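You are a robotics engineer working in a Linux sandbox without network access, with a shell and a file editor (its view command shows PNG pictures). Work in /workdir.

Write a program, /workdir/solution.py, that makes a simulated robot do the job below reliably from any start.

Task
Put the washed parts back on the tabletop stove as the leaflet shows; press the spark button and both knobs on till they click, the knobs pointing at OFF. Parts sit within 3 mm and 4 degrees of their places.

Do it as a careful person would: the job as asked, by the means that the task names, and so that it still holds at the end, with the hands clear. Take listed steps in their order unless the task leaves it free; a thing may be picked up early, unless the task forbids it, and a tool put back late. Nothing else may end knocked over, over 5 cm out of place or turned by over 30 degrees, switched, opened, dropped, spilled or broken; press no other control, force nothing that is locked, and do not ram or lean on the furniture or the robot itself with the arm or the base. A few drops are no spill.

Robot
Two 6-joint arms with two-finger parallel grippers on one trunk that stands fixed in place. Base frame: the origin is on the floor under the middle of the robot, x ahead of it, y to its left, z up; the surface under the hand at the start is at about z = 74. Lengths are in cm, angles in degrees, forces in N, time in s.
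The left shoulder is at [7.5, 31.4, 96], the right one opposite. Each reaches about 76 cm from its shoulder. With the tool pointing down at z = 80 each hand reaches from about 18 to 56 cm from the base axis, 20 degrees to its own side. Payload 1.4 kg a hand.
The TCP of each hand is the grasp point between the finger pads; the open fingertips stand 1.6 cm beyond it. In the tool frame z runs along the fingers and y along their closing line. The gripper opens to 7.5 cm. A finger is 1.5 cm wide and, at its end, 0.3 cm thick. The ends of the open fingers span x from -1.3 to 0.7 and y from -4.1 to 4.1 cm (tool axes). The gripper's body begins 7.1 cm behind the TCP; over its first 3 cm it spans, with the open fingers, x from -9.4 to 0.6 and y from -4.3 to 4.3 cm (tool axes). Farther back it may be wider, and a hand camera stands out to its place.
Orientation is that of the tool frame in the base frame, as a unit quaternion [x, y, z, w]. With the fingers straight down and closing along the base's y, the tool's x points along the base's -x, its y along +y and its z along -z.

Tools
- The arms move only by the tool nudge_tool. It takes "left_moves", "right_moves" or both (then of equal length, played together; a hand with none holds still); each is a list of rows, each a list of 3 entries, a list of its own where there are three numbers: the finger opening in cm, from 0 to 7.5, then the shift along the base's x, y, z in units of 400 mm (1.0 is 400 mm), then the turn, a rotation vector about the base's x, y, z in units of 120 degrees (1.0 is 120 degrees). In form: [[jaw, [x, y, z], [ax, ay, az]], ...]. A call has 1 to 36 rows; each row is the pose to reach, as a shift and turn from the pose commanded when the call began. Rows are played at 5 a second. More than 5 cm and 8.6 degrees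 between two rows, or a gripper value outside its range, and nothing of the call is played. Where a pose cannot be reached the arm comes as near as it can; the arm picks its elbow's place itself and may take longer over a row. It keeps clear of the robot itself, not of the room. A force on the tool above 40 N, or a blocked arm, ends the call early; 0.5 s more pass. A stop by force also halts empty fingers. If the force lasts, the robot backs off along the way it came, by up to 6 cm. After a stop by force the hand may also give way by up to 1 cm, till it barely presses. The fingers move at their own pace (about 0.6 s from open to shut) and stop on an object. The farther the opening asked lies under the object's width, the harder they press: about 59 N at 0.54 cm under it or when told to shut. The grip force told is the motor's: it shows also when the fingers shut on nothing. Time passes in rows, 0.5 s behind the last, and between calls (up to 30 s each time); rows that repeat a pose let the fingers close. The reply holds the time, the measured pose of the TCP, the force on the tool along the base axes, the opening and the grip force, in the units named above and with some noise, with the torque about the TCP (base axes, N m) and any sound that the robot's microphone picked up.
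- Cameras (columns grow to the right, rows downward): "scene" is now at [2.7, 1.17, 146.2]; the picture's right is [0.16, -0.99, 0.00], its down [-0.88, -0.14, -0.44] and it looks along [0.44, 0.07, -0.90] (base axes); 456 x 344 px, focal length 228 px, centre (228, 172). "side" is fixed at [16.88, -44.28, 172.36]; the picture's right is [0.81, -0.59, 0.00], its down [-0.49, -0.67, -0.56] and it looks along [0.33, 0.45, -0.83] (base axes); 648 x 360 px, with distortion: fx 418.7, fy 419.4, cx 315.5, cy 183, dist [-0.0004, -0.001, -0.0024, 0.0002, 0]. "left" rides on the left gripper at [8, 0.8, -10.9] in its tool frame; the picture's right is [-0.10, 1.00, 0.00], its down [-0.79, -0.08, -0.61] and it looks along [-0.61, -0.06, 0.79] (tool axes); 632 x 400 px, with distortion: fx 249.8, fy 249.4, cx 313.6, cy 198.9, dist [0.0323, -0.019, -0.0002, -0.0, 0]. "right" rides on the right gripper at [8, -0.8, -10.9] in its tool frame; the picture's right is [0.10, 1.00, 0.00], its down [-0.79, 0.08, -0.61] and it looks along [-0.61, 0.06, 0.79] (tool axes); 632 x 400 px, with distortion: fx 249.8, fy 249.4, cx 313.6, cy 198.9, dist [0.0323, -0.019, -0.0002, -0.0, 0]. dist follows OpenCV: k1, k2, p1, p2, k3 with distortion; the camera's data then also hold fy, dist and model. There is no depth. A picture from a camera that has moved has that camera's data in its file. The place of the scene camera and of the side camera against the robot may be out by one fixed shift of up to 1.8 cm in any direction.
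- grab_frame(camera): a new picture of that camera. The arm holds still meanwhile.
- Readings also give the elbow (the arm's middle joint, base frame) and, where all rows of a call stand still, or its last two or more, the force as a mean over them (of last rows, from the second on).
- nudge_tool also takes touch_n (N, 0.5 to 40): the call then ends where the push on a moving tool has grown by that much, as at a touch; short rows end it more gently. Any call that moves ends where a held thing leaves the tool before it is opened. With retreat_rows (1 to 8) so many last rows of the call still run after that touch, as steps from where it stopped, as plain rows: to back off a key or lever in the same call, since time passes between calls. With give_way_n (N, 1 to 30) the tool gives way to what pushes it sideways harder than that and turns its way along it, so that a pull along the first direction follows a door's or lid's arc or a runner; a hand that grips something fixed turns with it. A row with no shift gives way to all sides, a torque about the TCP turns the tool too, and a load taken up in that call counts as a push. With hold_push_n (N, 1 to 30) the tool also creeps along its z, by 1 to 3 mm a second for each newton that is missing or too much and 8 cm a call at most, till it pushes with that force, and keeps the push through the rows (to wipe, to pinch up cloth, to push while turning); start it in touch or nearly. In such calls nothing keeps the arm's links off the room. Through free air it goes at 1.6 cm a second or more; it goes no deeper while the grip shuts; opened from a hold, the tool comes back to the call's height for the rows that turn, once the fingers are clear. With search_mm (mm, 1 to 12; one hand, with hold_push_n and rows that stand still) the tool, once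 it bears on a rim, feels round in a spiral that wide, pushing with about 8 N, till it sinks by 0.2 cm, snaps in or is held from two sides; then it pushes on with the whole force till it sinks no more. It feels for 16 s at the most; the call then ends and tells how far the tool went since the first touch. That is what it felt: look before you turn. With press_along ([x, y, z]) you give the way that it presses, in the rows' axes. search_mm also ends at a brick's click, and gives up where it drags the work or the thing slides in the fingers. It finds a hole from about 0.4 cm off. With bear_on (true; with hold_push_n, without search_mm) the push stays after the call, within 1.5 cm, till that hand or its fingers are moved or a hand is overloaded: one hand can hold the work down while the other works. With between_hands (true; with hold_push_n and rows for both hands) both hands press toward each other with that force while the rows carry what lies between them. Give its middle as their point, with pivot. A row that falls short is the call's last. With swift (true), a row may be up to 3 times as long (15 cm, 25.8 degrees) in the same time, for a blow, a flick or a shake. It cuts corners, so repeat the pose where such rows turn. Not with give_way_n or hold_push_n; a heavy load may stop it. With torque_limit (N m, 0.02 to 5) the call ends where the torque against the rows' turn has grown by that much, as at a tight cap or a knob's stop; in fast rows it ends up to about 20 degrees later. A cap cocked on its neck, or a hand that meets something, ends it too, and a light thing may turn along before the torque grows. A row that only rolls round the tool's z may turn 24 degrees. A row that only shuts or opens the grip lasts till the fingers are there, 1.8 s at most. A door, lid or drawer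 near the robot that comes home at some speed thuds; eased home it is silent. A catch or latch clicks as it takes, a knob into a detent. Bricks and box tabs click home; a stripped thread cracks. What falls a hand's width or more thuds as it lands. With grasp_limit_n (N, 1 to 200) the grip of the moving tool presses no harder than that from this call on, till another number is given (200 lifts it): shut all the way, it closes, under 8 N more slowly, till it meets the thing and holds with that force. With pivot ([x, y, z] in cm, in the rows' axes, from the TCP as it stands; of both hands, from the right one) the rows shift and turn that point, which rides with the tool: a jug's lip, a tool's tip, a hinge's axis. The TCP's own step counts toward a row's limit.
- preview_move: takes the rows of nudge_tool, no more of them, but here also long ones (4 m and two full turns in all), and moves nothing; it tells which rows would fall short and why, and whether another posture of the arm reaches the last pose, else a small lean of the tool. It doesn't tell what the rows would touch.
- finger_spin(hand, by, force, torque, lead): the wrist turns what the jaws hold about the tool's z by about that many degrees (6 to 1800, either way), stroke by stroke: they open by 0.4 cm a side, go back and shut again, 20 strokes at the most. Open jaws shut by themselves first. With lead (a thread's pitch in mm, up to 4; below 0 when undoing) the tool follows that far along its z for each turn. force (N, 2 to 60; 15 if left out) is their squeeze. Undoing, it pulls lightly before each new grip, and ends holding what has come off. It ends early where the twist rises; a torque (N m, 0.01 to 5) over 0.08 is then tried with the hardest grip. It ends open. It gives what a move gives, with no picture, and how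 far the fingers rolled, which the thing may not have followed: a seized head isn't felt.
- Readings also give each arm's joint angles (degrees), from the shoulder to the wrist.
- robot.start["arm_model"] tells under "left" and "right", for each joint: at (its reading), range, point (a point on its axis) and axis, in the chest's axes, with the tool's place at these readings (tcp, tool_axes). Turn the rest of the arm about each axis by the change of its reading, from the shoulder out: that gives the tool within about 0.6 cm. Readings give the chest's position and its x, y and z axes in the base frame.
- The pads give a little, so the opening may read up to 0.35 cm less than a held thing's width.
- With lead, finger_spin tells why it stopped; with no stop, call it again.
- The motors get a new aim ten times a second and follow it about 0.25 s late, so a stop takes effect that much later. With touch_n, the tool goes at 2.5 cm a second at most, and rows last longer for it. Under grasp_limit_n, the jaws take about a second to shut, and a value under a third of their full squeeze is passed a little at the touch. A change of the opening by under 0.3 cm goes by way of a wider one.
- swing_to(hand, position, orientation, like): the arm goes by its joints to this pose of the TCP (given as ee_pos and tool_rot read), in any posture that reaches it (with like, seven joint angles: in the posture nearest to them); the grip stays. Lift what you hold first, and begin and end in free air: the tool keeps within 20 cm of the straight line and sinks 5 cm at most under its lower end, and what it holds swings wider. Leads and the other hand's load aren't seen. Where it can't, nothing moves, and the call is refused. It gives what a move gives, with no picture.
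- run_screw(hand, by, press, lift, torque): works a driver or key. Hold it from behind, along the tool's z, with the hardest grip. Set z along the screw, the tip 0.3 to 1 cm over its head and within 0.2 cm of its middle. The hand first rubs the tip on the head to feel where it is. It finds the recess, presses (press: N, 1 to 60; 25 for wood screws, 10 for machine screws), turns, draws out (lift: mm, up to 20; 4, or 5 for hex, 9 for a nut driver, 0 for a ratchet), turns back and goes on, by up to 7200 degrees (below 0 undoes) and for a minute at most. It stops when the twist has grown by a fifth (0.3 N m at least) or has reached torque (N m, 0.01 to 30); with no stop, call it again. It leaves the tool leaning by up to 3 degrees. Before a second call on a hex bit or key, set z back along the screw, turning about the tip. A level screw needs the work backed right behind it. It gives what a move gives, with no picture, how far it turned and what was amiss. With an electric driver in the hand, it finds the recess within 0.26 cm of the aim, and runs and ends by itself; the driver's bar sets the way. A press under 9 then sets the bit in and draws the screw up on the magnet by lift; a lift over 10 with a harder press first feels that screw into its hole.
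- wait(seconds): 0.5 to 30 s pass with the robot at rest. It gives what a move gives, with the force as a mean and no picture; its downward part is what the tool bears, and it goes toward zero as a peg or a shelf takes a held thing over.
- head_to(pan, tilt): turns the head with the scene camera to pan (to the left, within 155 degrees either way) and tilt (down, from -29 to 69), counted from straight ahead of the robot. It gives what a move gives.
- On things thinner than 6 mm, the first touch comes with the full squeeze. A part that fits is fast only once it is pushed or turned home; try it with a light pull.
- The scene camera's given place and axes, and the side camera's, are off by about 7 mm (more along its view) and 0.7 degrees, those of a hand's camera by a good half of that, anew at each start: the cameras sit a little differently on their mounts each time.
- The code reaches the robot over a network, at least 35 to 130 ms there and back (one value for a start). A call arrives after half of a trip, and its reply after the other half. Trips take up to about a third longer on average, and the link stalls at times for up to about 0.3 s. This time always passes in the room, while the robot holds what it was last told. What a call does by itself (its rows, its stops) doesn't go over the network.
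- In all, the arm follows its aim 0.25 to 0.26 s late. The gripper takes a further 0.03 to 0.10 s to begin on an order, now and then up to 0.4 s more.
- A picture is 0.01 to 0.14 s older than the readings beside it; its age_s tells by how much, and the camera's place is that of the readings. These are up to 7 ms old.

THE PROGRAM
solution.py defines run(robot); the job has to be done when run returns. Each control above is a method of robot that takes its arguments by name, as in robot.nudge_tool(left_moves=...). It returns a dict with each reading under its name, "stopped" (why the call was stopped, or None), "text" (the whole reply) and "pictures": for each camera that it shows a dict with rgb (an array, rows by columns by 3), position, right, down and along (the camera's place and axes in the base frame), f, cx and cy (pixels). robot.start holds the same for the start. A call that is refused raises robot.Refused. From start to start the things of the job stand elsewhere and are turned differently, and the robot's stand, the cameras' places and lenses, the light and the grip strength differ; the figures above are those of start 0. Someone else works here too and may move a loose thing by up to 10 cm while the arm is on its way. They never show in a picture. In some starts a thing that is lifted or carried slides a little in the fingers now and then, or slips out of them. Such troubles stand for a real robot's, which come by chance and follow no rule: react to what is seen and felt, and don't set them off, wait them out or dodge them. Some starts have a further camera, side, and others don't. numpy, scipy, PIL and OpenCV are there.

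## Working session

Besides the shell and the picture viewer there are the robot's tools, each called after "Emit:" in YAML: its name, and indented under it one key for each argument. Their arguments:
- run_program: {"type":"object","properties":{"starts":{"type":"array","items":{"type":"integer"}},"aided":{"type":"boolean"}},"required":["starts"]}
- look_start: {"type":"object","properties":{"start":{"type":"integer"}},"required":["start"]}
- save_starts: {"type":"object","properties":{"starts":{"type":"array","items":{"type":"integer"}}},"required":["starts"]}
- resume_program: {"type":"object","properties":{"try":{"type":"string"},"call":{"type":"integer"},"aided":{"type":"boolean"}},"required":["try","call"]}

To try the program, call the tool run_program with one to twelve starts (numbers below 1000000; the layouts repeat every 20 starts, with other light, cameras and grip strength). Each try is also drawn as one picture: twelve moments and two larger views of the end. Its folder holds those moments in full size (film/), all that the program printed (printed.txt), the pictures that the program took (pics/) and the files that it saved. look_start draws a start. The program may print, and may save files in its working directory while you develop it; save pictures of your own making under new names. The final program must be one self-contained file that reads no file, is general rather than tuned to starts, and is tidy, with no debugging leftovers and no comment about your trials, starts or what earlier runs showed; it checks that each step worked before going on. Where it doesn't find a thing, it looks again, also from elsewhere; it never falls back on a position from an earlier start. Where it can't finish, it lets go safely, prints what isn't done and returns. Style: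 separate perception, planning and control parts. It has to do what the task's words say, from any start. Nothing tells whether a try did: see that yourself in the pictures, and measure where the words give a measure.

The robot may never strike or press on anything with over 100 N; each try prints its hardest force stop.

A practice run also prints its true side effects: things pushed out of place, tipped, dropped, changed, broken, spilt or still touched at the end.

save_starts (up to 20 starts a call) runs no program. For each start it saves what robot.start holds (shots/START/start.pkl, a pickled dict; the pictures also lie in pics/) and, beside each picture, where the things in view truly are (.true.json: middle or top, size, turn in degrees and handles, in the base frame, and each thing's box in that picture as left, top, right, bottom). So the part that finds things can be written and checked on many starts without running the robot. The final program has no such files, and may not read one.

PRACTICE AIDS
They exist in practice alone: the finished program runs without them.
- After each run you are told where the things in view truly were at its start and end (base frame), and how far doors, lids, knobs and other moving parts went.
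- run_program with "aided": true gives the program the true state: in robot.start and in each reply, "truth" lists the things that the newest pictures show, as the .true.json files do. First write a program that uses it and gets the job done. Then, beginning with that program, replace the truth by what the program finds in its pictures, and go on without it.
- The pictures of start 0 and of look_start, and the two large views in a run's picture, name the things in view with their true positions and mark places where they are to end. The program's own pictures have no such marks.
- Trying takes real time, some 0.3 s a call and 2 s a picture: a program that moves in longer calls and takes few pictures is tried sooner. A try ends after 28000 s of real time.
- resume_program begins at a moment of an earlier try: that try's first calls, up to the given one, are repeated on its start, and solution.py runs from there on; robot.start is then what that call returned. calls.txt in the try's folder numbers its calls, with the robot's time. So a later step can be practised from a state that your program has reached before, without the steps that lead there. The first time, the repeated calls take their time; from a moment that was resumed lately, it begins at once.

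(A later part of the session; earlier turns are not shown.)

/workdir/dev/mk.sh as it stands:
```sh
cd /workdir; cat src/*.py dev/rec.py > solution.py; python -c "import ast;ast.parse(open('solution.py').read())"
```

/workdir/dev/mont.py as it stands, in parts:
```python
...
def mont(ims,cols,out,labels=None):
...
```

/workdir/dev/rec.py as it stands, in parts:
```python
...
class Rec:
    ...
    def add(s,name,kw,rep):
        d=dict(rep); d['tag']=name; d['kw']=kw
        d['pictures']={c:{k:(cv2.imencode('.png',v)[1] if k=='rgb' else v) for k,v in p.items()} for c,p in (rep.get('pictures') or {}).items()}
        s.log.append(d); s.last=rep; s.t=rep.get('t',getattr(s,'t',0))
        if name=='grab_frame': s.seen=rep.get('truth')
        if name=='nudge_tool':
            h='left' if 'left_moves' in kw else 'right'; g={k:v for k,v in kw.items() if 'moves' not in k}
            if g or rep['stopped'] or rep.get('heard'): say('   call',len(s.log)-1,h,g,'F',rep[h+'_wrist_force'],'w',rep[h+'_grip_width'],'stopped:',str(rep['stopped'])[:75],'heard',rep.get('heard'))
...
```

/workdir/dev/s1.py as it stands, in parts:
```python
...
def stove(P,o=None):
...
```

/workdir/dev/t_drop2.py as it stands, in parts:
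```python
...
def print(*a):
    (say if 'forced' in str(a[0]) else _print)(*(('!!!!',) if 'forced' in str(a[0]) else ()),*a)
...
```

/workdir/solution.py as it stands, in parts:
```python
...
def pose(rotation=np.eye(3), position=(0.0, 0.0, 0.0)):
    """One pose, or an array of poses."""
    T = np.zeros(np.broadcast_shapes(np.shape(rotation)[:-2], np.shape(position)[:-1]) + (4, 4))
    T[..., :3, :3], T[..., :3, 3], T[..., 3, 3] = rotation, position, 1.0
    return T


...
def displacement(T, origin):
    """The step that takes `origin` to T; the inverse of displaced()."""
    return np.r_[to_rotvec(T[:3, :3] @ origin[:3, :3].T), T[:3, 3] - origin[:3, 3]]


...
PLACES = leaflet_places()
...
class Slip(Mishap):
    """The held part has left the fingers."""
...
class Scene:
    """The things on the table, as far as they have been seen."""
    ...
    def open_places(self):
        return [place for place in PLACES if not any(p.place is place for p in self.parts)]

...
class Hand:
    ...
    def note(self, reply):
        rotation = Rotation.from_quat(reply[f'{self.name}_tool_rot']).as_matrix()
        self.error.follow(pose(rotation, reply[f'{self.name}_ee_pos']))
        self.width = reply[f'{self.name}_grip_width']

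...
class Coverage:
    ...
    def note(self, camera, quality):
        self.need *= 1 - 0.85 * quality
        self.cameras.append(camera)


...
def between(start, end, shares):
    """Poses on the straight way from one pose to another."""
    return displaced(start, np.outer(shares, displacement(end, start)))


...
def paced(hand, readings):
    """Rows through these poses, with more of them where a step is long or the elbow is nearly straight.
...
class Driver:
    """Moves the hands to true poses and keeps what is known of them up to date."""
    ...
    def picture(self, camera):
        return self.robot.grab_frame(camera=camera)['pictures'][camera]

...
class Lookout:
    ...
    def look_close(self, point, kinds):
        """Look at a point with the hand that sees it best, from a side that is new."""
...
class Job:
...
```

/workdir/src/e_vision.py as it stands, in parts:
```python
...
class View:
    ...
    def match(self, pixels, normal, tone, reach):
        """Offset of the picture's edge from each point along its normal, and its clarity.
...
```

Emit:
run_program:
  starts: [1012,1013,1014,1015,1016,1017,1018,1019,1020,1021,1022,1023]

```text
start 1012: the program ran to its end; ended at 597 s after 394 calls; force stops 0; side effects: none; picture: runs/033_start1012/film.png
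truly, at the start (base frame, cm): tabletop stove middle [50.6, 18.0, 78.3], turned -90.0 degrees; drip pan middle [60.6, 58.9, 75.3], turned -90.0 degrees; pan support middle [41.3, 58.9, 77.3], turned -90.0 degrees; large burner head middle [64.6, 44.2, 75.7], turned -90.0 degrees; large flame ring middle [54.3, -6.5, 75.2], turned 69.0 degrees; large burner cap middle [46.6, 44.2, 75.3], turned -90.0 degrees; drip pan middle [65.2, -30.5, 75.3], turned -16.0 degrees; pan support middle [39.9, -31.8, 77.2], turned 80.0 degrees; small burner head middle [67.2, -17.2, 75.7], turned 27.0 degrees; small flame ring middle [55.6, 44.2, 75.2], turned -90.0 degrees; small burner cap middle [44.0, -11.0, 75.3], turned 136.0 degrees; stove knob middle [37.6, 44.2, 76.0], turned -90.0 degrees; stove knob middle [35.9, -5.9, 76.0], turned 25.0 degrees; spark button middle [43.9, -17.7, 75.6], turned -58.0 degrees; green draining board middle [51.1, -17.2, 74.3], turned -90.0 degrees; teal draining board middle [51.1, 53.2, 74.3], turned -90.0 degrees
truly, at the end (base frame, cm): tabletop stove middle [50.6, 18.0, 78.3], turned -90.0 degrees; drip pan middle [54.0, 27.6, 81.3], turned -88.0 degrees; pan support middle [54.0, 27.6, 83.6], turned 180.0 degrees; large burner head middle [54.0, 27.5, 82.5], turned -89.0 degrees; large flame ring middle [54.0, 27.5, 83.6], turned 80.0 degrees; large burner cap middle [54.0, 27.5, 84.4], turned -109.0 degrees; drip pan middle [53.9, 8.4, 81.3], turned 12.0 degrees; pan support middle [54.0, 8.5, 83.6], turned -180.0 degrees; small burner head middle [54.0, 8.6, 82.5], turned 68.0 degrees; small flame ring middle [54.0, 8.6, 83.6], turned -139.0 degrees; small burner cap middle [54.0, 8.5, 84.4], turned 167.0 degrees; stove knob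 middle [41.2, 27.5, 82.0], turned -89.0 degrees; stove knob middle [41.2, 8.5, 82.0], turned -90.0 degrees; spark button middle [41.2, 18.0, 81.6], turned 3.0 degrees; teal draining board middle [51.1, 53.2, 74.3], turned -90.0 degrees
All parts are in their places.

start 1013: the program ran to its end; ended at 506 s after 338 calls; force stops 0; side effects: none; picture: runs/033_start1013/film.png
truly, at the start (base frame, cm): tabletop stove middle [35.7, 3.0, 78.3], turned -90.0 degrees; drip pan middle [46.9, 44.0, 75.3], turned -89.0 degrees; pan support middle [27.6, 43.6, 77.3], turned -89.0 degrees; large burner head middle [51.2, 29.4, 75.7], turned -89.0 degrees; large flame ring middle [29.1, -24.2, 75.2], turned -125.0 degrees; large burner cap middle [33.2, 29.0, 75.3], turned -89.0 degrees; drip pan middle [44.2, -39.2, 75.3], turned -92.0 degrees; pan support middle [27.8, -46.8, 77.3], turned 84.0 degrees; small burner head middle [57.6, -36.0, 75.1], turned 126.0 degrees; small flame ring middle [42.2, 29.2, 75.2], turned -89.0 degrees; small burner cap middle [21.3, -20.2, 75.3], turned 79.0 degrees; stove knob middle [24.5, 31.6, 76.0], turned -10.0 degrees; stove knob middle [21.0, -26.9, 76.0], turned -72.0 degrees; spark button middle [34.9, -31.4, 75.6], turned -92.0 degrees; green draining board middle [34.9, -33.2, 74.3], turned -92.0 degrees; teal draining board middle [37.5, 38.1, 74.3], turned -89.0 degrees
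truly, at the end (base frame, cm): tabletop stove middle [35.6, 3.0, 78.3], turned -90.0 degrees; drip pan middle [38.9, 12.5, 81.3], turned -141.0 degrees; pan support middle [39.0, 12.5, 83.6], turned -180.0 degrees; large burner head middle [39.0, 12.5, 82.5], turned -118.0 degrees; large flame ring middle [38.9, 12.5, 83.6], turned -135.0 degrees; large burner cap middle [38.9, 12.5, 84.4], turned -118.0 degrees; drip pan middle [39.0, -6.5, 81.3], turned -39.0 degrees; pan support middle [39.0, -6.5, 83.6], turned 180.0 degrees; small burner head middle [39.0, -6.5, 82.5], turned 176.0 degrees; small flame ring middle [39.0, -6.4, 83.6], turned -138.0 degrees; small burner cap middle [39.0, -6.3, 84.4], turned -140.0 degrees; stove knob middle [26.2, 12.5, 82.0], turned -89.0 degrees; stove knob middle [26.2, -6.5, 82.0], turned -90.0 degrees; spark button middle [26.2, 3.0, 81.6], turned -32.0 degrees; teal draining board middle [37.5, 38.1, 74.3], turned -89.0 degrees; green draining board middle [34.9, -33.2, 74.3], turned -92.0 degrees
All parts are in their places.

start 1014: the program ran to its end; ended at 645 s after 404 calls; force stops 0; side effects: none; picture: runs/033_start1014/film.png
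truly, at the start (base frame, cm): tabletop stove middle [45.7, 8.0, 78.3], turned -90.0 degrees; drip pan middle [55.6, 48.9, 75.3], turned -90.0 degrees; pan support middle [36.3, 48.9, 77.3], turned -90.0 degrees; large burner head middle [59.6, 34.2, 75.7], turned -90.0 degrees; large flame ring middle [50.8, -16.8, 75.2], turned -18.0 degrees; large burner cap middle [41.6, 34.2, 75.3], turned -90.0 degrees; drip pan middle [58.5, -34.4, 75.3], turned -13.0 degrees; pan support middle [34.7, -36.6, 77.3], turned 16.0 degrees; small burner head middle [64.9, -18.4, 75.5], turned -46.0 degrees; small flame ring middle [50.6, 34.2, 75.2], turned -90.0 degrees; small burner cap middle [41.6, -18.2, 75.3], turned -90.0 degrees; stove knob middle [28.9, 36.0, 76.0], turned 167.0 degrees; stove knob middle [34.4, -16.7, 76.0], turned 18.0 degrees; spark button middle [46.1, -25.4, 75.6], turned -90.0 degrees; green draining board middle [46.1, -27.2, 74.3], turned -90.0 degrees; teal draining board middle [46.1, 43.2, 74.3], turned -90.0 degrees
truly, at the end (base frame, cm): tabletop stove middle [45.6, 8.0, 78.3], turned -90.0 degrees; drip pan middle [49.0, 17.5, 81.3], turned -95.0 degrees; pan support middle [49.0, 17.4, 83.6], turned -180.0 degrees; large burner head middle [49.0, 17.5, 82.5], turned -110.0 degrees; large flame ring middle [48.9, 17.5, 83.6], turned 91.0 degrees; large burner cap middle [48.9, 17.4, 84.4], turned -120.0 degrees; drip pan middle [49.0, -1.4, 81.3], turned 26.0 degrees; pan support middle [49.0, -1.4, 83.6], turned 90.0 degrees; small burner head middle [49.0, -1.4, 82.5], turned -26.0 degrees; small flame ring middle [49.0, -1.4, 83.6], turned -130.0 degrees; small burner cap middle [49.0, -1.5, 84.4], turned -80.0 degrees; stove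 knob middle [36.2, 17.5, 82.0], turned -90.0 degrees; stove knob middle [36.2, -1.5, 82.0], turned -91.0 degrees; spark button middle [36.2, 8.0, 81.6], turned -50.0 degrees; teal draining board middle [46.1, 43.2, 74.3], turned -90.0 degrees; green draining board middle [46.1, -27.2, 74.3], turned -90.0 degrees
All parts are in their places.

start 1015: the program ran to its end; ended at 726 s after 434 calls; force stops 0; side effects: none; picture: runs/033_start1015/film.png
truly, at the start (base frame, cm): tabletop stove middle [45.7, 8.0, 78.3], turned -90.0 degrees; drip pan middle [55.6, 48.9, 75.3], turned -90.0 degrees; pan support middle [36.3, 48.9, 77.3], turned -90.0 degrees; large burner head middle [59.6, 34.2, 75.7], turned -90.0 degrees; large flame ring middle [50.6, -18.2, 75.2], turned -90.0 degrees; large burner cap middle [41.6, 34.2, 75.3], turned -90.0 degrees; drip pan middle [54.0, -37.7, 75.3], turned 10.0 degrees; pan support middle [36.3, -32.9, 77.3], turned -90.0 degrees; small burner head middle [69.3, -30.0, 75.1], turned 126.0 degrees; small flame ring middle [50.6, 34.2, 75.2], turned -90.0 degrees; small burner cap middle [41.6, -18.2, 75.3], turned -90.0 degrees; stove knob middle [33.1, 36.7, 76.0], turned 137.0 degrees; stove knob middle [27.9, -19.1, 75.9], turned 14.0 degrees; spark button middle [36.5, -20.8, 75.6], turned -16.0 degrees; green draining board middle [46.1, -27.2, 74.3], turned -90.0 degrees; teal draining board middle [46.1, 43.2, 74.3], turned -90.0 degrees
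truly, at the end (base frame, cm): tabletop stove middle [45.7, 8.0, 78.3], turned -90.0 degrees; drip pan middle [49.0, 17.6, 81.3], turned -157.0 degrees; pan support middle [49.1, 17.4, 83.6], turned 180.0 degrees; large burner head middle [48.9, 17.5, 82.5], turned -110.0 degrees; large flame ring middle [48.9, 17.5, 83.6], turned 10.0 degrees; large burner cap middle [48.9, 17.4, 84.4], turned -120.0 degrees; drip pan middle [48.9, -1.5, 81.3], turned 13.0 degrees; pan support middle [49.0, -1.5, 83.6], turned 0.0 degrees; small burner head middle [48.9, -1.5, 82.5], turned 157.0 degrees; small flame ring middle [49.0, -1.5, 83.6], turned -119.0 degrees; small burner cap middle [49.0, -1.5, 84.4], turned -79.0 degrees; stove knob middle [36.2, 17.5, 82.0], turned -88.0 degrees; stove knob middle [36.2, -1.5, 82.0], turned -91.0 degrees; spark button middle [36.2, 8.0, 81.6], turned 15.0 degrees; teal draining board middle [46.1, 43.2, 74.3], turned -90.0 degrees; green draining board middle [46.1, -27.2, 74.3], turned -90.0 degrees
the knob points another way; trying again
the knob points another way; trying again
the knob points another way; trying again
All parts are in their places.

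start 1016: the program ran to its end; ended at 588 s after 377 calls; force stops 0; side effects: none; picture: runs/033_start1016/film.png
truly, at the start (base frame, cm): tabletop stove middle [50.7, 8.0, 78.3], turned -90.0 degrees; drip pan middle [60.6, 48.9, 75.3], turned -90.0 degrees; pan support middle [41.3, 48.9, 77.3], turned -90.0 degrees; large burner head middle [64.6, 34.2, 75.7], turned -90.0 degrees; large flame ring middle [73.9, -16.8, 74.6], turned 160.0 degrees; large burner cap middle [46.6, 34.2, 75.3], turned -90.0 degrees; drip pan middle [58.6, -39.6, 75.3], turned 11.0 degrees; pan support middle [40.6, -37.3, 77.3], turned -178.0 degrees; small burner head middle [64.6, -18.2, 75.7], turned -90.0 degrees; small flame ring middle [55.6, 34.2, 75.2], turned -90.0 degrees; small burner cap middle [57.8, -18.6, 75.3], turned 132.0 degrees; stove knob middle [37.6, 34.2, 76.0], turned -90.0 degrees; stove knob middle [33.4, -9.9, 75.4], turned -15.0 degrees; spark button middle [51.3, -20.1, 75.6], turned 1.0 degrees; teal draining board middle [51.1, 43.2, 74.3], turned -90.0 degrees; green draining board middle [51.1, -27.2, 74.3], turned -90.0 degrees
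truly, at the end (base frame, cm): tabletop stove middle [50.7, 8.0, 78.3], turned -90.0 degrees; drip pan middle [54.0, 17.6, 81.3], turned -169.0 degrees; pan support middle [54.1, 17.5, 83.6], turned 180.0 degrees; large burner head middle [54.0, 17.5, 82.5], turned -100.0 degrees; large flame ring middle [54.1, 17.5, 83.6], turned -145.0 degrees; large burner cap middle [54.1, 17.6, 84.4], turned -111.0 degrees; drip pan middle [54.0, -1.4, 81.3], turned 9.0 degrees; pan support middle [54.0, -1.5, 83.6], turned -90.0 degrees; small burner head middle [54.0, -1.5, 82.5], turned -70.0 degrees; small flame ring middle [54.1, -1.5, 83.6], turned -130.0 degrees; small burner cap middle [54.1, -1.5, 84.4], turned 112.0 degrees; stove knob middle [41.2, 17.5, 82.0], turned -88.0 degrees; stove knob middle [41.2, -1.5, 82.0], turned -91.0 degrees; spark button middle [41.2, 8.0, 81.6], turned 41.0 degrees; teal draining board middle [51.1, 43.2, 74.3], turned -90.0 degrees; green draining board middle [51.1, -27.2, 74.3], turned -90.0 degrees
the stove knob has slipped from the fingers; trying again
All parts are in their places.

start 1017: the program ran to its end; ended at 558 s after 370 calls; force stops 0; side effects: none; picture: runs/033_start1017/film.png
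truly, at the start (base frame, cm): tabletop stove middle [45.6, 13.0, 78.3], turned -90.0 degrees; drip pan middle [55.6, 53.9, 75.3], turned -90.0 degrees; pan support middle [36.3, 53.9, 77.3], turned -90.0 degrees; large burner head middle [59.6, 39.2, 75.7], turned -90.0 degrees; large flame ring middle [49.5, -14.4, 75.2], turned -90.0 degrees; large burner cap middle [41.6, 39.2, 75.3], turned -90.0 degrees; drip pan middle [63.2, -32.4, 75.3], turned 54.0 degrees; pan support middle [34.6, -33.3, 77.3], turned 82.0 degrees; small burner head middle [70.5, -14.6, 75.1], turned -109.0 degrees; small flame ring middle [50.6, 39.2, 75.2], turned -90.0 degrees; small burner cap middle [29.6, -19.3, 75.3], turned 97.0 degrees; stove knob middle [33.9, 42.9, 76.0], turned -129.0 degrees; stove knob middle [32.1, -11.6, 76.0], turned 143.0 degrees; spark button middle [52.3, -19.7, 75.6], turned 95.0 degrees; teal draining board middle [46.1, 48.2, 74.3], turned -90.0 degrees; green draining board middle [45.1, -23.5, 74.3], turned -90.0 degrees
truly, at the end (base frame, cm): tabletop stove middle [45.6, 13.0, 78.3], turned -90.0 degrees; drip pan middle [49.0, 22.6, 81.3], turned -175.0 degrees; pan support middle [49.0, 22.6, 83.6], turned 180.0 degrees; large burner head middle [49.0, 22.6, 82.5], turned -110.0 degrees; large flame ring middle [49.0, 22.6, 83.6], turned 20.0 degrees; large burner cap middle [48.9, 22.6, 84.4], turned -120.0 degrees; drip pan middle [49.1, 3.6, 81.3], turned 77.0 degrees; pan support middle [49.0, 3.5, 83.6], turned -180.0 degrees; small burner head middle [48.9, 3.5, 82.5], turned -79.0 degrees; small flame ring middle [49.0, 3.5, 83.6], turned -130.0 degrees; small burner cap middle [48.9, 3.6, 84.4], turned 127.0 degrees; stove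 knob middle [36.2, 22.5, 82.0], turned -89.0 degrees; stove knob middle [36.2, 3.5, 82.0], turned -88.0 degrees; spark button middle [36.2, 13.0, 81.6], turned 144.0 degrees; teal draining board middle [46.1, 48.2, 74.3], turned -90.0 degrees; green draining board middle [45.1, -23.5, 74.3], turned -90.0 degrees
All parts are in their places.

start 1018: the program ran to its end; ended at 710 s after 445 calls; force stops 0; side effects: none; picture: runs/033_start1018/film.png
truly, at the start (base frame, cm): tabletop stove middle [40.7, 8.0, 78.3], turned -90.0 degrees; drip pan middle [50.6, 48.9, 75.3], turned -90.0 degrees; pan support middle [31.3, 48.9, 77.3], turned -90.0 degrees; large burner head middle [54.6, 34.2, 75.7], turned -90.0 degrees; large flame ring middle [47.0, -15.7, 75.2], turned -173.0 degrees; large burner cap middle [36.6, 34.2, 75.3], turned -90.0 degrees; drip pan middle [59.5, -36.2, 75.2], turned -23.0 degrees; pan support middle [37.8, -41.7, 77.2], turned -161.0 degrees; small burner head middle [62.7, -19.1, 75.1], turned -71.0 degrees; small flame ring middle [45.6, 34.2, 75.2], turned -90.0 degrees; small burner cap middle [40.7, -24.5, 75.3], turned 84.0 degrees; stove knob middle [24.2, 36.9, 76.0], turned 63.0 degrees; stove knob middle [29.0, -15.2, 76.0], turned 67.0 degrees; spark button middle [46.9, -22.2, 75.6], turned 73.0 degrees; green draining board middle [41.1, -27.2, 74.3], turned -90.0 degrees; teal draining board middle [41.1, 43.2, 74.3], turned -90.0 degrees
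truly, at the end (base frame, cm): tabletop stove middle [40.7, 8.0, 78.3], turned -90.0 degrees; drip pan middle [44.0, 17.4, 81.3], turned -149.0 degrees; pan support middle [44.0, 17.4, 83.6], turned -180.0 degrees; large burner head middle [44.0, 17.4, 82.5], turned -121.0 degrees; large flame ring middle [44.0, 17.5, 83.6], turned -27.0 degrees; large burner cap middle [44.1, 17.5, 84.4], turned -120.0 degrees; drip pan middle [44.0, -1.5, 81.3], turned -28.0 degrees; pan support middle [43.9, -1.5, 83.6], turned -90.0 degrees; small burner head middle [44.0, -1.5, 82.5], turned -40.0 degrees; small flame ring middle [43.9, -1.5, 83.6], turned -144.0 degrees; small burner cap middle [44.0, -1.5, 84.4], turned 104.0 degrees; stove knob middle [31.2, 17.5, 82.0], turned -88.0 degrees; stove knob middle [31.2, -1.5, 82.0], turned -88.0 degrees; spark button middle [31.2, 8.0, 81.6], turned 113.0 degrees; teal draining board middle [41.1, 43.2, 74.3], turned -90.0 degrees; green draining board middle [41.1, -27.2, 74.3], turned -90.0 degrees
the large flame ring has slipped from the fingers; trying again
the large flame ring is not where it was; trying again
the stove knob has slipped from the fingers; trying again
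All parts are in their places.

start 1019: the program ran to its end; ended at 518 s after 352 calls; force stops 0; side effects: none; picture: runs/033_start1019/film.png
truly, at the start (base frame, cm): tabletop stove middle [40.6, 12.7, 78.3], turned -90.0 degrees; drip pan middle [50.6, 53.9, 75.3], turned -90.0 degrees; pan support middle [31.3, 53.9, 77.3], turned -90.0 degrees; large burner head middle [54.6, 39.2, 75.7], turned -90.0 degrees; large flame ring middle [42.3, -17.0, 75.2], turned -87.0 degrees; large burner cap middle [24.4, 42.0, 75.3], turned -81.0 degrees; drip pan middle [58.5, -35.9, 75.2], turned -161.0 degrees; pan support middle [31.0, -29.6, 77.3], turned -91.0 degrees; small burner head middle [67.0, -15.2, 75.1], turned 131.0 degrees; small flame ring middle [45.6, 39.2, 75.2], turned -90.0 degrees; small burner cap middle [33.9, -16.5, 75.3], turned -30.0 degrees; stove knob middle [23.1, 33.3, 75.7], turned 2.0 degrees; stove knob middle [27.6, -14.9, 76.0], turned -91.0 degrees; spark button middle [41.0, -22.4, 75.6], turned -91.0 degrees; green draining board middle [40.9, -24.2, 74.3], turned -91.0 degrees; teal draining board middle [41.1, 48.2, 74.3], turned -90.0 degrees
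truly, at the end (base frame, cm): tabletop stove middle [40.6, 12.7, 78.3], turned -90.0 degrees; drip pan middle [43.9, 22.3, 81.3], turned -157.0 degrees; pan support middle [43.9, 22.3, 83.6], turned -180.0 degrees; large burner head middle [43.9, 22.2, 82.5], turned -110.0 degrees; large flame ring middle [43.9, 22.2, 83.6], turned -17.0 degrees; large burner cap middle [44.0, 22.2, 84.4], turned -151.0 degrees; drip pan middle [44.0, 3.2, 81.3], turned -91.0 degrees; pan support middle [43.9, 3.3, 83.6], turned 1.0 degrees; small burner head middle [44.1, 3.3, 82.5], turned 161.0 degrees; small flame ring middle [44.0, 3.3, 83.6], turned -140.0 degrees; small burner cap middle [43.9, 3.3, 84.4], turned -19.0 degrees; stove knob middle [31.1, 22.2, 82.0], turned -89.0 degrees; stove knob middle [31.2, 3.2, 82.0], turned -91.0 degrees; spark button middle [31.2, 12.7, 81.6], turned -51.0 degrees; teal draining board middle [41.1, 48.2, 74.3], turned -90.0 degrees; green draining board middle [40.9, -24.2, 74.3], turned -91.0 degrees
All parts are in their places.

start 1020: the program ran to its end; ended at 652 s after 433 calls; force stops 0; side effects: none; picture: runs/033_start1020/film.png
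truly, at the start (base frame, cm): tabletop stove middle [43.8, 12.5, 78.3], turned -90.0 degrees; drip pan middle [55.5, 53.6, 75.3], turned -92.0 degrees; pan support middle [36.3, 54.3, 77.3], turned -92.0 degrees; large burner head middle [59.0, 38.7, 75.7], turned -92.0 degrees; large flame ring middle [51.5, -36.5, 75.1], turned 146.0 degrees; large burner cap middle [41.0, 39.4, 75.3], turned -92.0 degrees; drip pan middle [65.2, -30.0, 75.2], turned -91.0 degrees; pan support middle [34.8, -32.9, 77.3], turned 81.0 degrees; small burner head middle [64.4, -13.6, 75.5], turned 126.0 degrees; small flame ring middle [50.0, 39.1, 75.2], turned -92.0 degrees; small burner cap middle [49.8, -26.1, 75.3], turned -145.0 degrees; stove knob middle [33.4, 36.7, 76.0], turned 76.0 degrees; stove knob middle [29.1, -17.6, 76.0], turned -71.0 degrees; spark button middle [49.2, -19.7, 75.6], turned -35.0 degrees; green draining board middle [46.1, -22.2, 74.3], turned -90.0 degrees; teal draining board middle [45.9, 48.2, 74.3], turned -92.0 degrees
truly, at the end (base frame, cm): tabletop stove middle [43.8, 12.5, 78.3], turned -90.0 degrees; drip pan middle [47.2, 22.1, 81.3], turned 180.0 degrees; pan support middle [47.2, 22.0, 83.6], turned 180.0 degrees; large burner head middle [47.2, 21.9, 82.5], turned -112.0 degrees; large flame ring middle [47.2, 22.0, 83.6], turned -104.0 degrees; large burner cap middle [47.2, 22.0, 84.4], turned -112.0 degrees; drip pan middle [47.2, 2.9, 81.3], turned -21.0 degrees; pan support middle [47.1, 3.0, 83.6], turned 180.0 degrees; small burner head middle [47.1, 3.0, 82.5], turned 176.0 degrees; small flame ring middle [47.2, 3.0, 83.6], turned -133.0 degrees; small burner cap middle [47.1, 2.9, 84.4], turned 168.0 degrees; stove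 knob middle [34.4, 22.0, 82.0], turned -88.0 degrees; stove knob middle [34.3, 3.0, 82.0], turned -92.0 degrees; spark button middle [34.4, 12.5, 81.6], turned 5.0 degrees; teal draining board middle [45.9, 48.2, 74.3], turned -92.0 degrees; green draining board middle [46.1, -22.2, 74.3], turned -90.0 degrees
the small burner cap is not where it was; trying again
All parts are in their places.

start 1021: the program ran to its end; ended at 498 s after 350 calls; force stops 0; side effects: none; picture: runs/033_start1021/film.png
truly, at the start (base frame, cm): tabletop stove middle [40.7, 18.0, 78.3], turned -90.0 degrees; drip pan middle [51.5, 57.8, 75.3], turned -91.0 degrees; pan support middle [32.2, 58.0, 77.3], turned -91.0 degrees; large burner head middle [55.3, 43.1, 75.7], turned -91.0 degrees; large flame ring middle [67.5, -12.4, 74.6], turned 30.0 degrees; large burner cap middle [37.3, 43.3, 75.3], turned -91.0 degrees; drip pan middle [54.5, -30.7, 75.3], turned -31.0 degrees; pan support middle [30.4, -31.3, 77.3], turned -16.0 degrees; small burner head middle [52.9, -11.0, 75.7], turned -109.0 degrees; small flame ring middle [46.3, 43.2, 75.2], turned -91.0 degrees; small burner cap middle [41.6, -10.6, 75.3], turned 179.0 degrees; stove knob middle [29.0, 41.9, 76.0], turned 24.0 degrees; stove knob middle [30.4, -7.1, 76.0], turned -152.0 degrees; spark button middle [32.5, -12.5, 75.6], turned -170.0 degrees; green draining board middle [39.7, -17.3, 74.3], turned -88.0 degrees; teal draining board middle [41.9, 52.2, 74.3], turned -91.0 degrees
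truly, at the end (base frame, cm): tabletop stove middle [40.7, 18.0, 78.3], turned -90.0 degrees; drip pan middle [43.9, 27.4, 81.3], turned -99.0 degrees; pan support middle [44.0, 27.5, 83.6], turned 180.0 degrees; large burner head middle [44.0, 27.5, 82.5], turned -111.0 degrees; large flame ring middle [44.0, 27.5, 83.6], turned 91.0 degrees; large burner cap middle [44.0, 27.6, 84.4], turned -131.0 degrees; drip pan middle [44.0, 8.6, 81.3], turned -44.0 degrees; pan support middle [44.1, 8.5, 83.6], turned 90.0 degrees; small burner head middle [44.0, 8.5, 82.5], turned -89.0 degrees; small flame ring middle [43.9, 8.4, 83.6], turned -150.0 degrees; small burner cap middle [43.9, 8.4, 84.4], turned -160.0 degrees; stove knob middle [31.2, 27.5, 82.0], turned -89.0 degrees; stove knob middle [31.2, 8.5, 82.0], turned -89.0 degrees; spark button middle [31.2, 18.0, 81.6], turned -141.0 degrees; teal draining board middle [41.9, 52.2, 74.3], turned -91.0 degrees; sauced tortilla middle [55.2, -64.6, 75.9]
All parts are in their places.

start 1022: the program ran to its end; ended at 602 s after 410 calls; force stops 0; side effects: none; picture: runs/033_start1022/film.png
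truly, at the start (base frame, cm): tabletop stove middle [45.7, 3.0, 78.3], turned -90.0 degrees; drip pan middle [56.6, 43.4, 75.3], turned -91.0 degrees; pan support middle [37.3, 43.7, 77.3], turned -91.0 degrees; large burner head middle [60.3, 28.6, 75.7], turned -91.0 degrees; large flame ring middle [50.6, -23.2, 75.2], turned -90.0 degrees; large burner cap middle [42.3, 28.9, 75.3], turned -91.0 degrees; drip pan middle [53.8, -42.3, 75.3], turned -76.0 degrees; pan support middle [36.3, -37.9, 77.3], turned -90.0 degrees; small burner head middle [69.5, -27.7, 75.1], turned 7.0 degrees; small flame ring middle [51.3, 28.8, 75.2], turned -91.0 degrees; small burner cap middle [40.6, -26.8, 75.3], turned 33.0 degrees; stove knob middle [30.5, 26.3, 76.0], turned 70.0 degrees; stove knob middle [29.3, -20.7, 76.0], turned -30.0 degrees; spark button middle [46.1, -30.4, 75.6], turned -90.0 degrees; green draining board middle [46.1, -32.2, 74.3], turned -90.0 degrees; teal draining board middle [47.0, 37.8, 74.3], turned -91.0 degrees
truly, at the end (base frame, cm): tabletop stove middle [45.6, 3.0, 78.3], turned -90.0 degrees; drip pan middle [49.1, 12.6, 81.3], turned -156.0 degrees; pan support middle [49.1, 12.5, 83.6], turned -180.0 degrees; large burner head middle [49.1, 12.5, 82.5], turned -177.0 degrees; large flame ring middle [49.0, 12.5, 83.6], turned -96.0 degrees; large burner cap middle [49.0, 12.6, 84.4], turned -111.0 degrees; drip pan middle [49.1, -6.5, 81.3], turned -49.0 degrees; pan support middle [49.0, -6.4, 83.6], turned 0.0 degrees; small burner head middle [49.0, -6.5, 82.5], turned 38.0 degrees; small flame ring middle [49.1, -6.4, 83.6], turned -131.0 degrees; small burner cap middle [49.1, -6.5, 84.4], turned 7.0 degrees; stove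 knob middle [36.2, 12.5, 82.0], turned -88.0 degrees; stove knob middle [36.2, -6.5, 82.0], turned -89.0 degrees; spark button middle [36.2, 3.0, 81.6], turned -40.0 degrees; teal draining board middle [47.0, 37.8, 74.3], turned -91.0 degrees; green draining board middle [46.1, -32.2, 74.3], turned -90.0 degrees
the large burner head has slipped from the fingers; trying again
the small burner cap has slipped from the fingers; trying again
All parts are in their places.

start 1023: the program ran to its end; ended at 609 s after 407 calls; force stops 0; side effects: none; picture: runs/033_start1023/film.png
truly, at the start (base frame, cm): tabletop stove middle [45.6, 18.0, 78.3], turned -90.0 degrees; drip pan middle [55.6, 58.9, 75.3], turned -90.0 degrees; pan support middle [36.3, 58.9, 77.3], turned -90.0 degrees; large burner head middle [59.6, 44.2, 75.7], turned -90.0 degrees; large flame ring middle [50.0, -7.3, 75.2], turned 63.0 degrees; large burner cap middle [41.6, 44.2, 75.3], turned -90.0 degrees; drip pan middle [54.6, -29.4, 75.3], turned 91.0 degrees; pan support middle [36.7, -23.4, 77.3], turned -92.0 degrees; small burner head middle [71.3, -13.2, 75.1], turned -39.0 degrees; small flame ring middle [50.6, 44.2, 75.2], turned -90.0 degrees; small burner cap middle [59.6, -8.0, 75.3], turned -103.0 degrees; stove knob middle [31.5, 45.6, 76.0], turned 147.0 degrees; stove knob middle [29.7, -7.1, 76.0], turned -82.0 degrees; spark button middle [41.8, -11.8, 75.6], turned -178.0 degrees; teal draining board middle [46.1, 53.2, 74.3], turned -90.0 degrees; green draining board middle [46.7, -18.0, 74.3], turned -92.0 degrees
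truly, at the end (base frame, cm): tabletop stove middle [45.6, 18.0, 78.3], turned -90.0 degrees; drip pan middle [48.9, 27.6, 81.3], turned -86.0 degrees; pan support middle [49.0, 27.6, 83.6], turned -180.0 degrees; large burner head middle [49.0, 27.6, 82.5], turned -110.0 degrees; large flame ring middle [49.0, 27.6, 83.6], turned 73.0 degrees; large burner cap middle [49.0, 27.6, 84.4], turned -110.0 degrees; drip pan middle [49.0, 8.4, 81.3], turned 56.0 degrees; pan support middle [48.9, 8.4, 83.6], turned -90.0 degrees; small burner head middle [48.9, 8.6, 82.5], turned 10.0 degrees; small flame ring middle [48.9, 8.6, 83.6], turned -139.0 degrees; small burner cap middle [49.0, 8.6, 84.4], turned -83.0 degrees; stove knob middle [36.2, 27.5, 82.0], turned -88.0 degrees; stove knob middle [36.2, 8.5, 82.0], turned -89.0 degrees; spark button middle [36.2, 18.0, 81.6], turned -147.0 degrees; teal draining board middle [46.1, 53.2, 74.3], turned -90.0 degrees
the fingers did not get round the drip pan; trying again
All parts are in their places.
```

```bash
cd /workdir && ls runs/033_start1018 runs/033_start1018/pics | head -20; ls runs/033_start1018/pics | wc -l; grep -n "left the tool" runs/033_start10*/calls.txt | cut -c1-250; head -5 runs/033_start1018/calls.txt | cut -c1-200; df -h /workdir | tail -1; ls runs/*/log.pkl | wc -l
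```

```text
runs/033_start1018:
calls.txt
film
film.png
pics
printed.txt
solution.py

runs/033_start1018/pics:
000_left.json
000_left.png
000_right.json
000_right.png
000_scene.json
000_scene.png
000_side.json
000_side.png
001_left.json
001_left.png
002_right.json
344
1 0.1 s grab_frame
2 0.2 s grab_frame
3 0.3 s grab_frame
4 3.7 s nudge_tool
5 3.8 s grab_frame
/dev/vda        252G  7.3G   74G   9% /
58
```

View /workdir/runs/033_start1018/film.png

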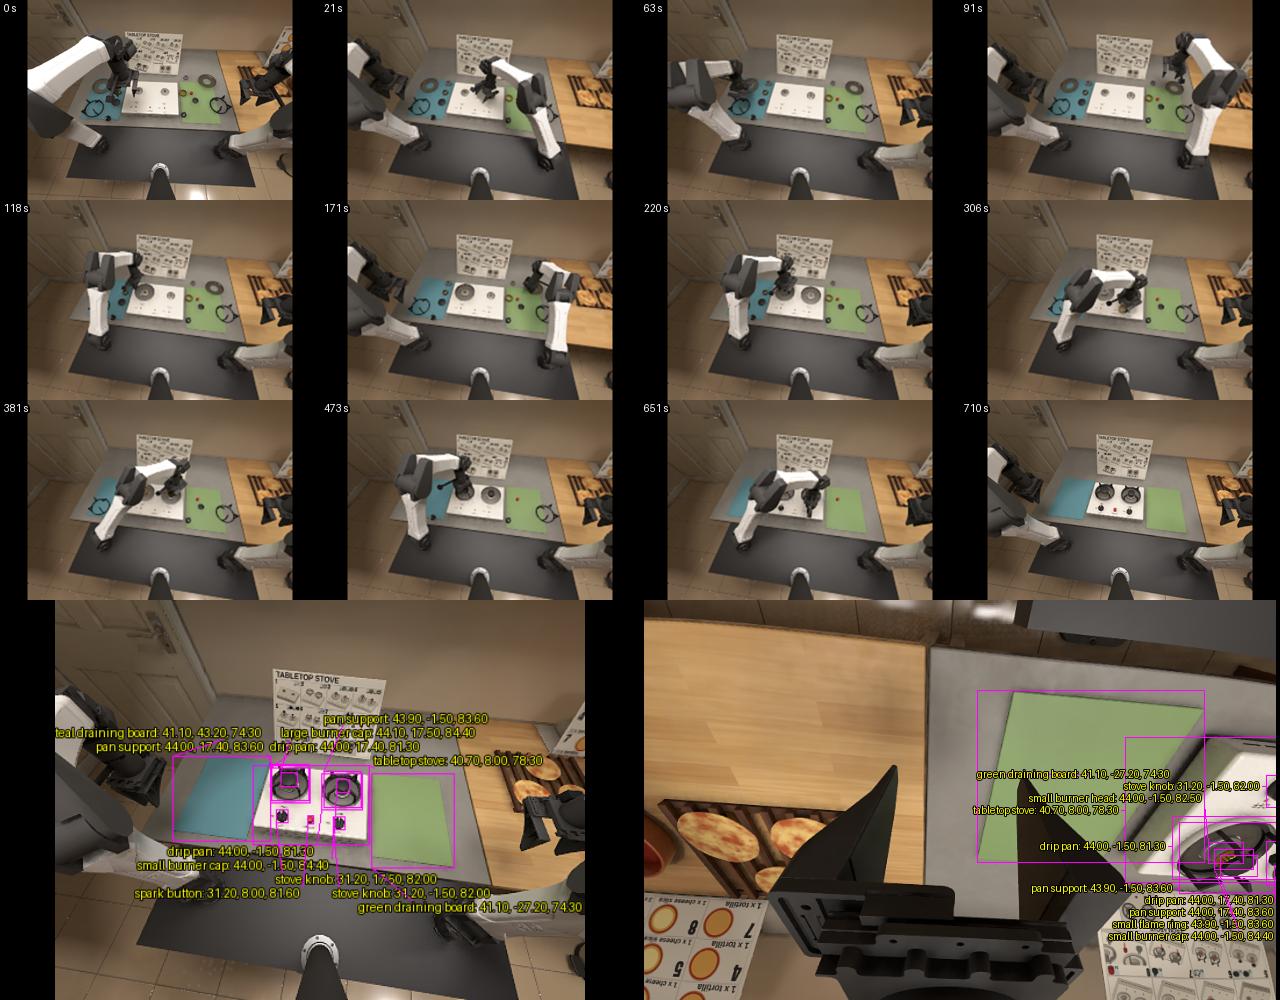

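```bash
cd /workdir && cat > dev/rings.py <<'E'
"""crops of the brass rings in the last close hand pictures that show them uncovered, for clean runs"""
import sys,glob,cv2,numpy as np,json
sys.path.insert(0,'/workdir/dev'); from mont import mont
ims=[];lab=[]
for run in sys.argv[1:]:
    c=[]
    for f in sorted(glob.glob(f'/workdir/runs/{run}/pics/*.png'),key=lambda f:int(f.split('/')[-1].split('_')[0])):
        if 'left' not in f and 'right' not in f: continue
        im=cv2.imread(f); w=im[120:260,230:400].astype(float)+5; b,g,r=w.transpose(2,0,1)
        brass=((b/g<.62)&(g/r>.6)&(g/r<.95)).mean()
        c.append((f,brass,im))
    on=[i for i,x in enumerate(c) if .08<x[1]<.6]; ends=[i for i in on if i+1 not in on and i-1 in on and i-2 in on][-4:]
    for i in ends:
        for j in (i,):
            ims.append(cv2.resize(c[j][2][90:290,215:415][::-1,::-1],None,fx=1.6,fy=1.6,interpolation=cv2.INTER_CUBIC)); lab.append(run[9:]+' '+c[j][0].split('/')[-1][:-4])
mont(ims,4,'/workdir/v/a.png',lab)
E
python dev/rings.py 033_start1018; cat > dev/w8.py <<'E'
"""natural slips: height and outcome"""
import pickle,glob,re,numpy as np
for f in sorted(glob.glob('runs/*/dev.txt')):
    k=0; last=''
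    for l in open(f):
        m=re.match(r'\s+(pic|call) (\d+)',l)
        if m: k=int(m[2])
        if 'call' in l: last=l
        if 'slipped' in l:
            m=re.search(r'row (\d+)',last); print(f[5:-8],k,l[9:l.index(' has')],m and m[1],end=' | ')
E
python dev/w8.py
```

```text
011_start27 183 large burner cap 8 | 011_start27 250 pan support 15 | 013_start39 188 large burner cap 10 | 016_start42 265 pan support 14 | 016_start44 292 pan support 1 | 016_start57 40 drip pan 1 | 016_start58 144 large flame ring 1 | 017_start47 82 large burner head 2 | 017_start52 364 stove knob 8 | 017_start54 156 large flame ring 1 | 017_start54 213 large burner cap 9 | 017_start55 40 drip pan 1 | 017_start55 161 large flame ring 9 | 017_start55 324 stove knob 10 | 018_start61 175 small flame ring 10 | 018_start63 91 large burner head None | 018_start67 65 drip pan 1 | 021_start110 275 small burner head 10 | 021_start110 428 pan support None | 021_start110 444 pan support 7 | 021_start71 117 small burner head 2 | 021_start75 95 large burner head 1 | 025_start110 215 large flame ring 7 | 025_start110 290 large burner cap 9 | 025_start150 157 large burner head 10 | 025_start76 230 small burner cap 10 | 025_start77 90 large burner head 11 | 025_start77 256 pan support None | 025_start77 272 pan support 7 | 025_start79 227 small burner cap 10 | 025_start90 140 pan support 8 | 026_start170 52 drip pan 12 | 026_start210 73 drip pan 10 | 026_start92 235 pan support 8 | 026_start96 88 large burner head None | 026_start96 222 small burner cap 10 | 026_start97 210 small flame ring 8 | 027_start92 82 drip pan 1 | 027_start92 390 pan support 8 | 029_start0 62 drip pan 8 | 029_start0 754 upturned small burner cap 1 | 029_start2 202 upturned small burner head 1 | 030_start7 252 upturned small burner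 head 4 | 030_start9 285 small burner head 1 | 030_start9 642 small burner cap 1 | 031_start11 285 small flame ring 2 | 032_start14 114 large burner head 13 | 
```

View /workdir/v/a.png

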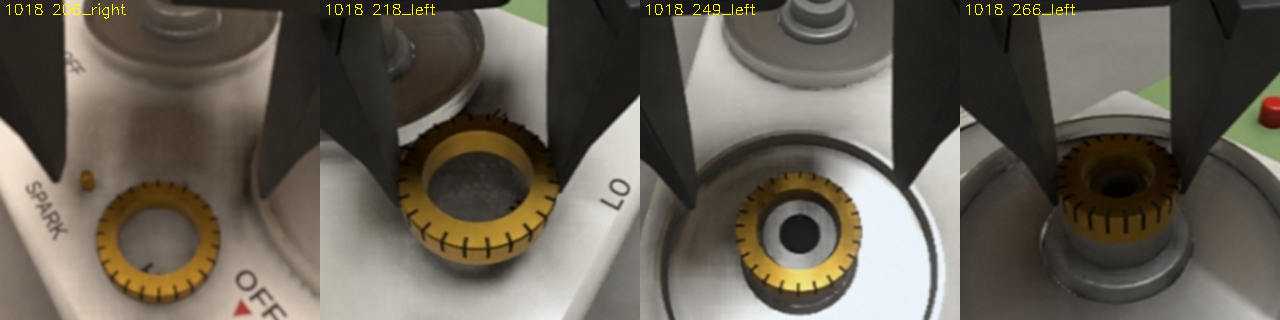

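```bash
cd /workdir && cat > dev/t_knob.py <<'E'


# development only: let knobs and the button fall several times
import random,collections
_print=print
def print(*a):
    (say if 'forced' in str(a[0]) else _print)(*(('!!!!',) if 'forced' in str(a[0]) else ()),*a)
SKIP=set(PLACES[:10]); _op=Scene.open_places
Scene.open_places=lambda s:[p for p in _op(s) if p not in SKIP]
Job.ATTEMPTS=30
_play=Driver.play; _dropped=collections.Counter(); RND=None; DROP=None
def play(d,hand,readings,**guards):
    global RND,DROP
    place=d.scene.open_places()[:1] if hand.part else None
    if place and _dropped[place[0]]<4 and not guards and len(readings)>5:
        RND=RND or random.Random(round(d.scene.stove[0,3]*1000))
        _dropped[place[0]]+=1; rows=paced(hand,readings); r=min(RND.randint(5,11),len(rows)-2); batch=rows[:r+2]
        moves=[displacement(T,hand.aim) for T in batch]
        R=[[hand.part.kind.opening if i>=r-1 else hand.jaw,(m[3:]/40).tolist(),(np.degrees(m[:3])/120).tolist()] for i,m in enumerate(moves)]
        reply=d.robot.nudge_tool(**{hand.name+'_moves':R})
        for h in d.hands: h.note(reply)
        hand.aim=between(batch[-1],hand.error.reading,[1.0 if reply['stopped'] else .35])[0]; d.trail=d.trail[-4:]+[T[:3,3] for T in batch]
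        DROP=(hand.part.kind,(batch[r-1]@hand.hold)[:3,3],place[0])
        raise Slip('forced drop of '+hand.part.kind.name+' at %s'%DROP[1].round(1))
    return _play(d,hand,readings,**guards)
Driver.play=play
_rec=Job.recover; TIPPED=[]
_admit=Scene.admit
Scene.admit=lambda s,p: None if any(np.hypot(*(p.pose[:2,3]-c[:2]))<3 for c in TIPPED) else _admit(s,p)
def recover(job,m):
    global DROP
    _rec(job,m)
    if DROP:
        kind,p,place=DROP; DROP=None
        job.lookout.look_close(np.array([*p[:2],78.]),())
        known=[q.pose[:3,3] for q in job.scene.parts if q.kind is kind]+TIPPED
        for cam in (None,'scene'):
            if cam: job.driver.picture(cam)
            c=[t for t in REC.seen if t['name']==kind.name and all(np.hypot(*(t['centre']-k)[:2])>2.5 for k in known)]
            if c: break
        if not c: _print('unseen',kind.name); return
        t=min(c,key=lambda t:np.hypot(*(t['centre']-p)[:2])); _print(kind.name[6:],'z%.0f'%p[2],t['centre'],t['tilt'])
        if t['tilt']>25:
            TIPPED.append(np.array(t['centre'])); SKIP.add(place)
            for _ in range(6): job.lookout.look_close(np.array(t['centre']),())
Job.recover=recover
E
sh dev/mk.sh && cat dev/t_knob.py >> solution.py
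```

```text
(no output)
```

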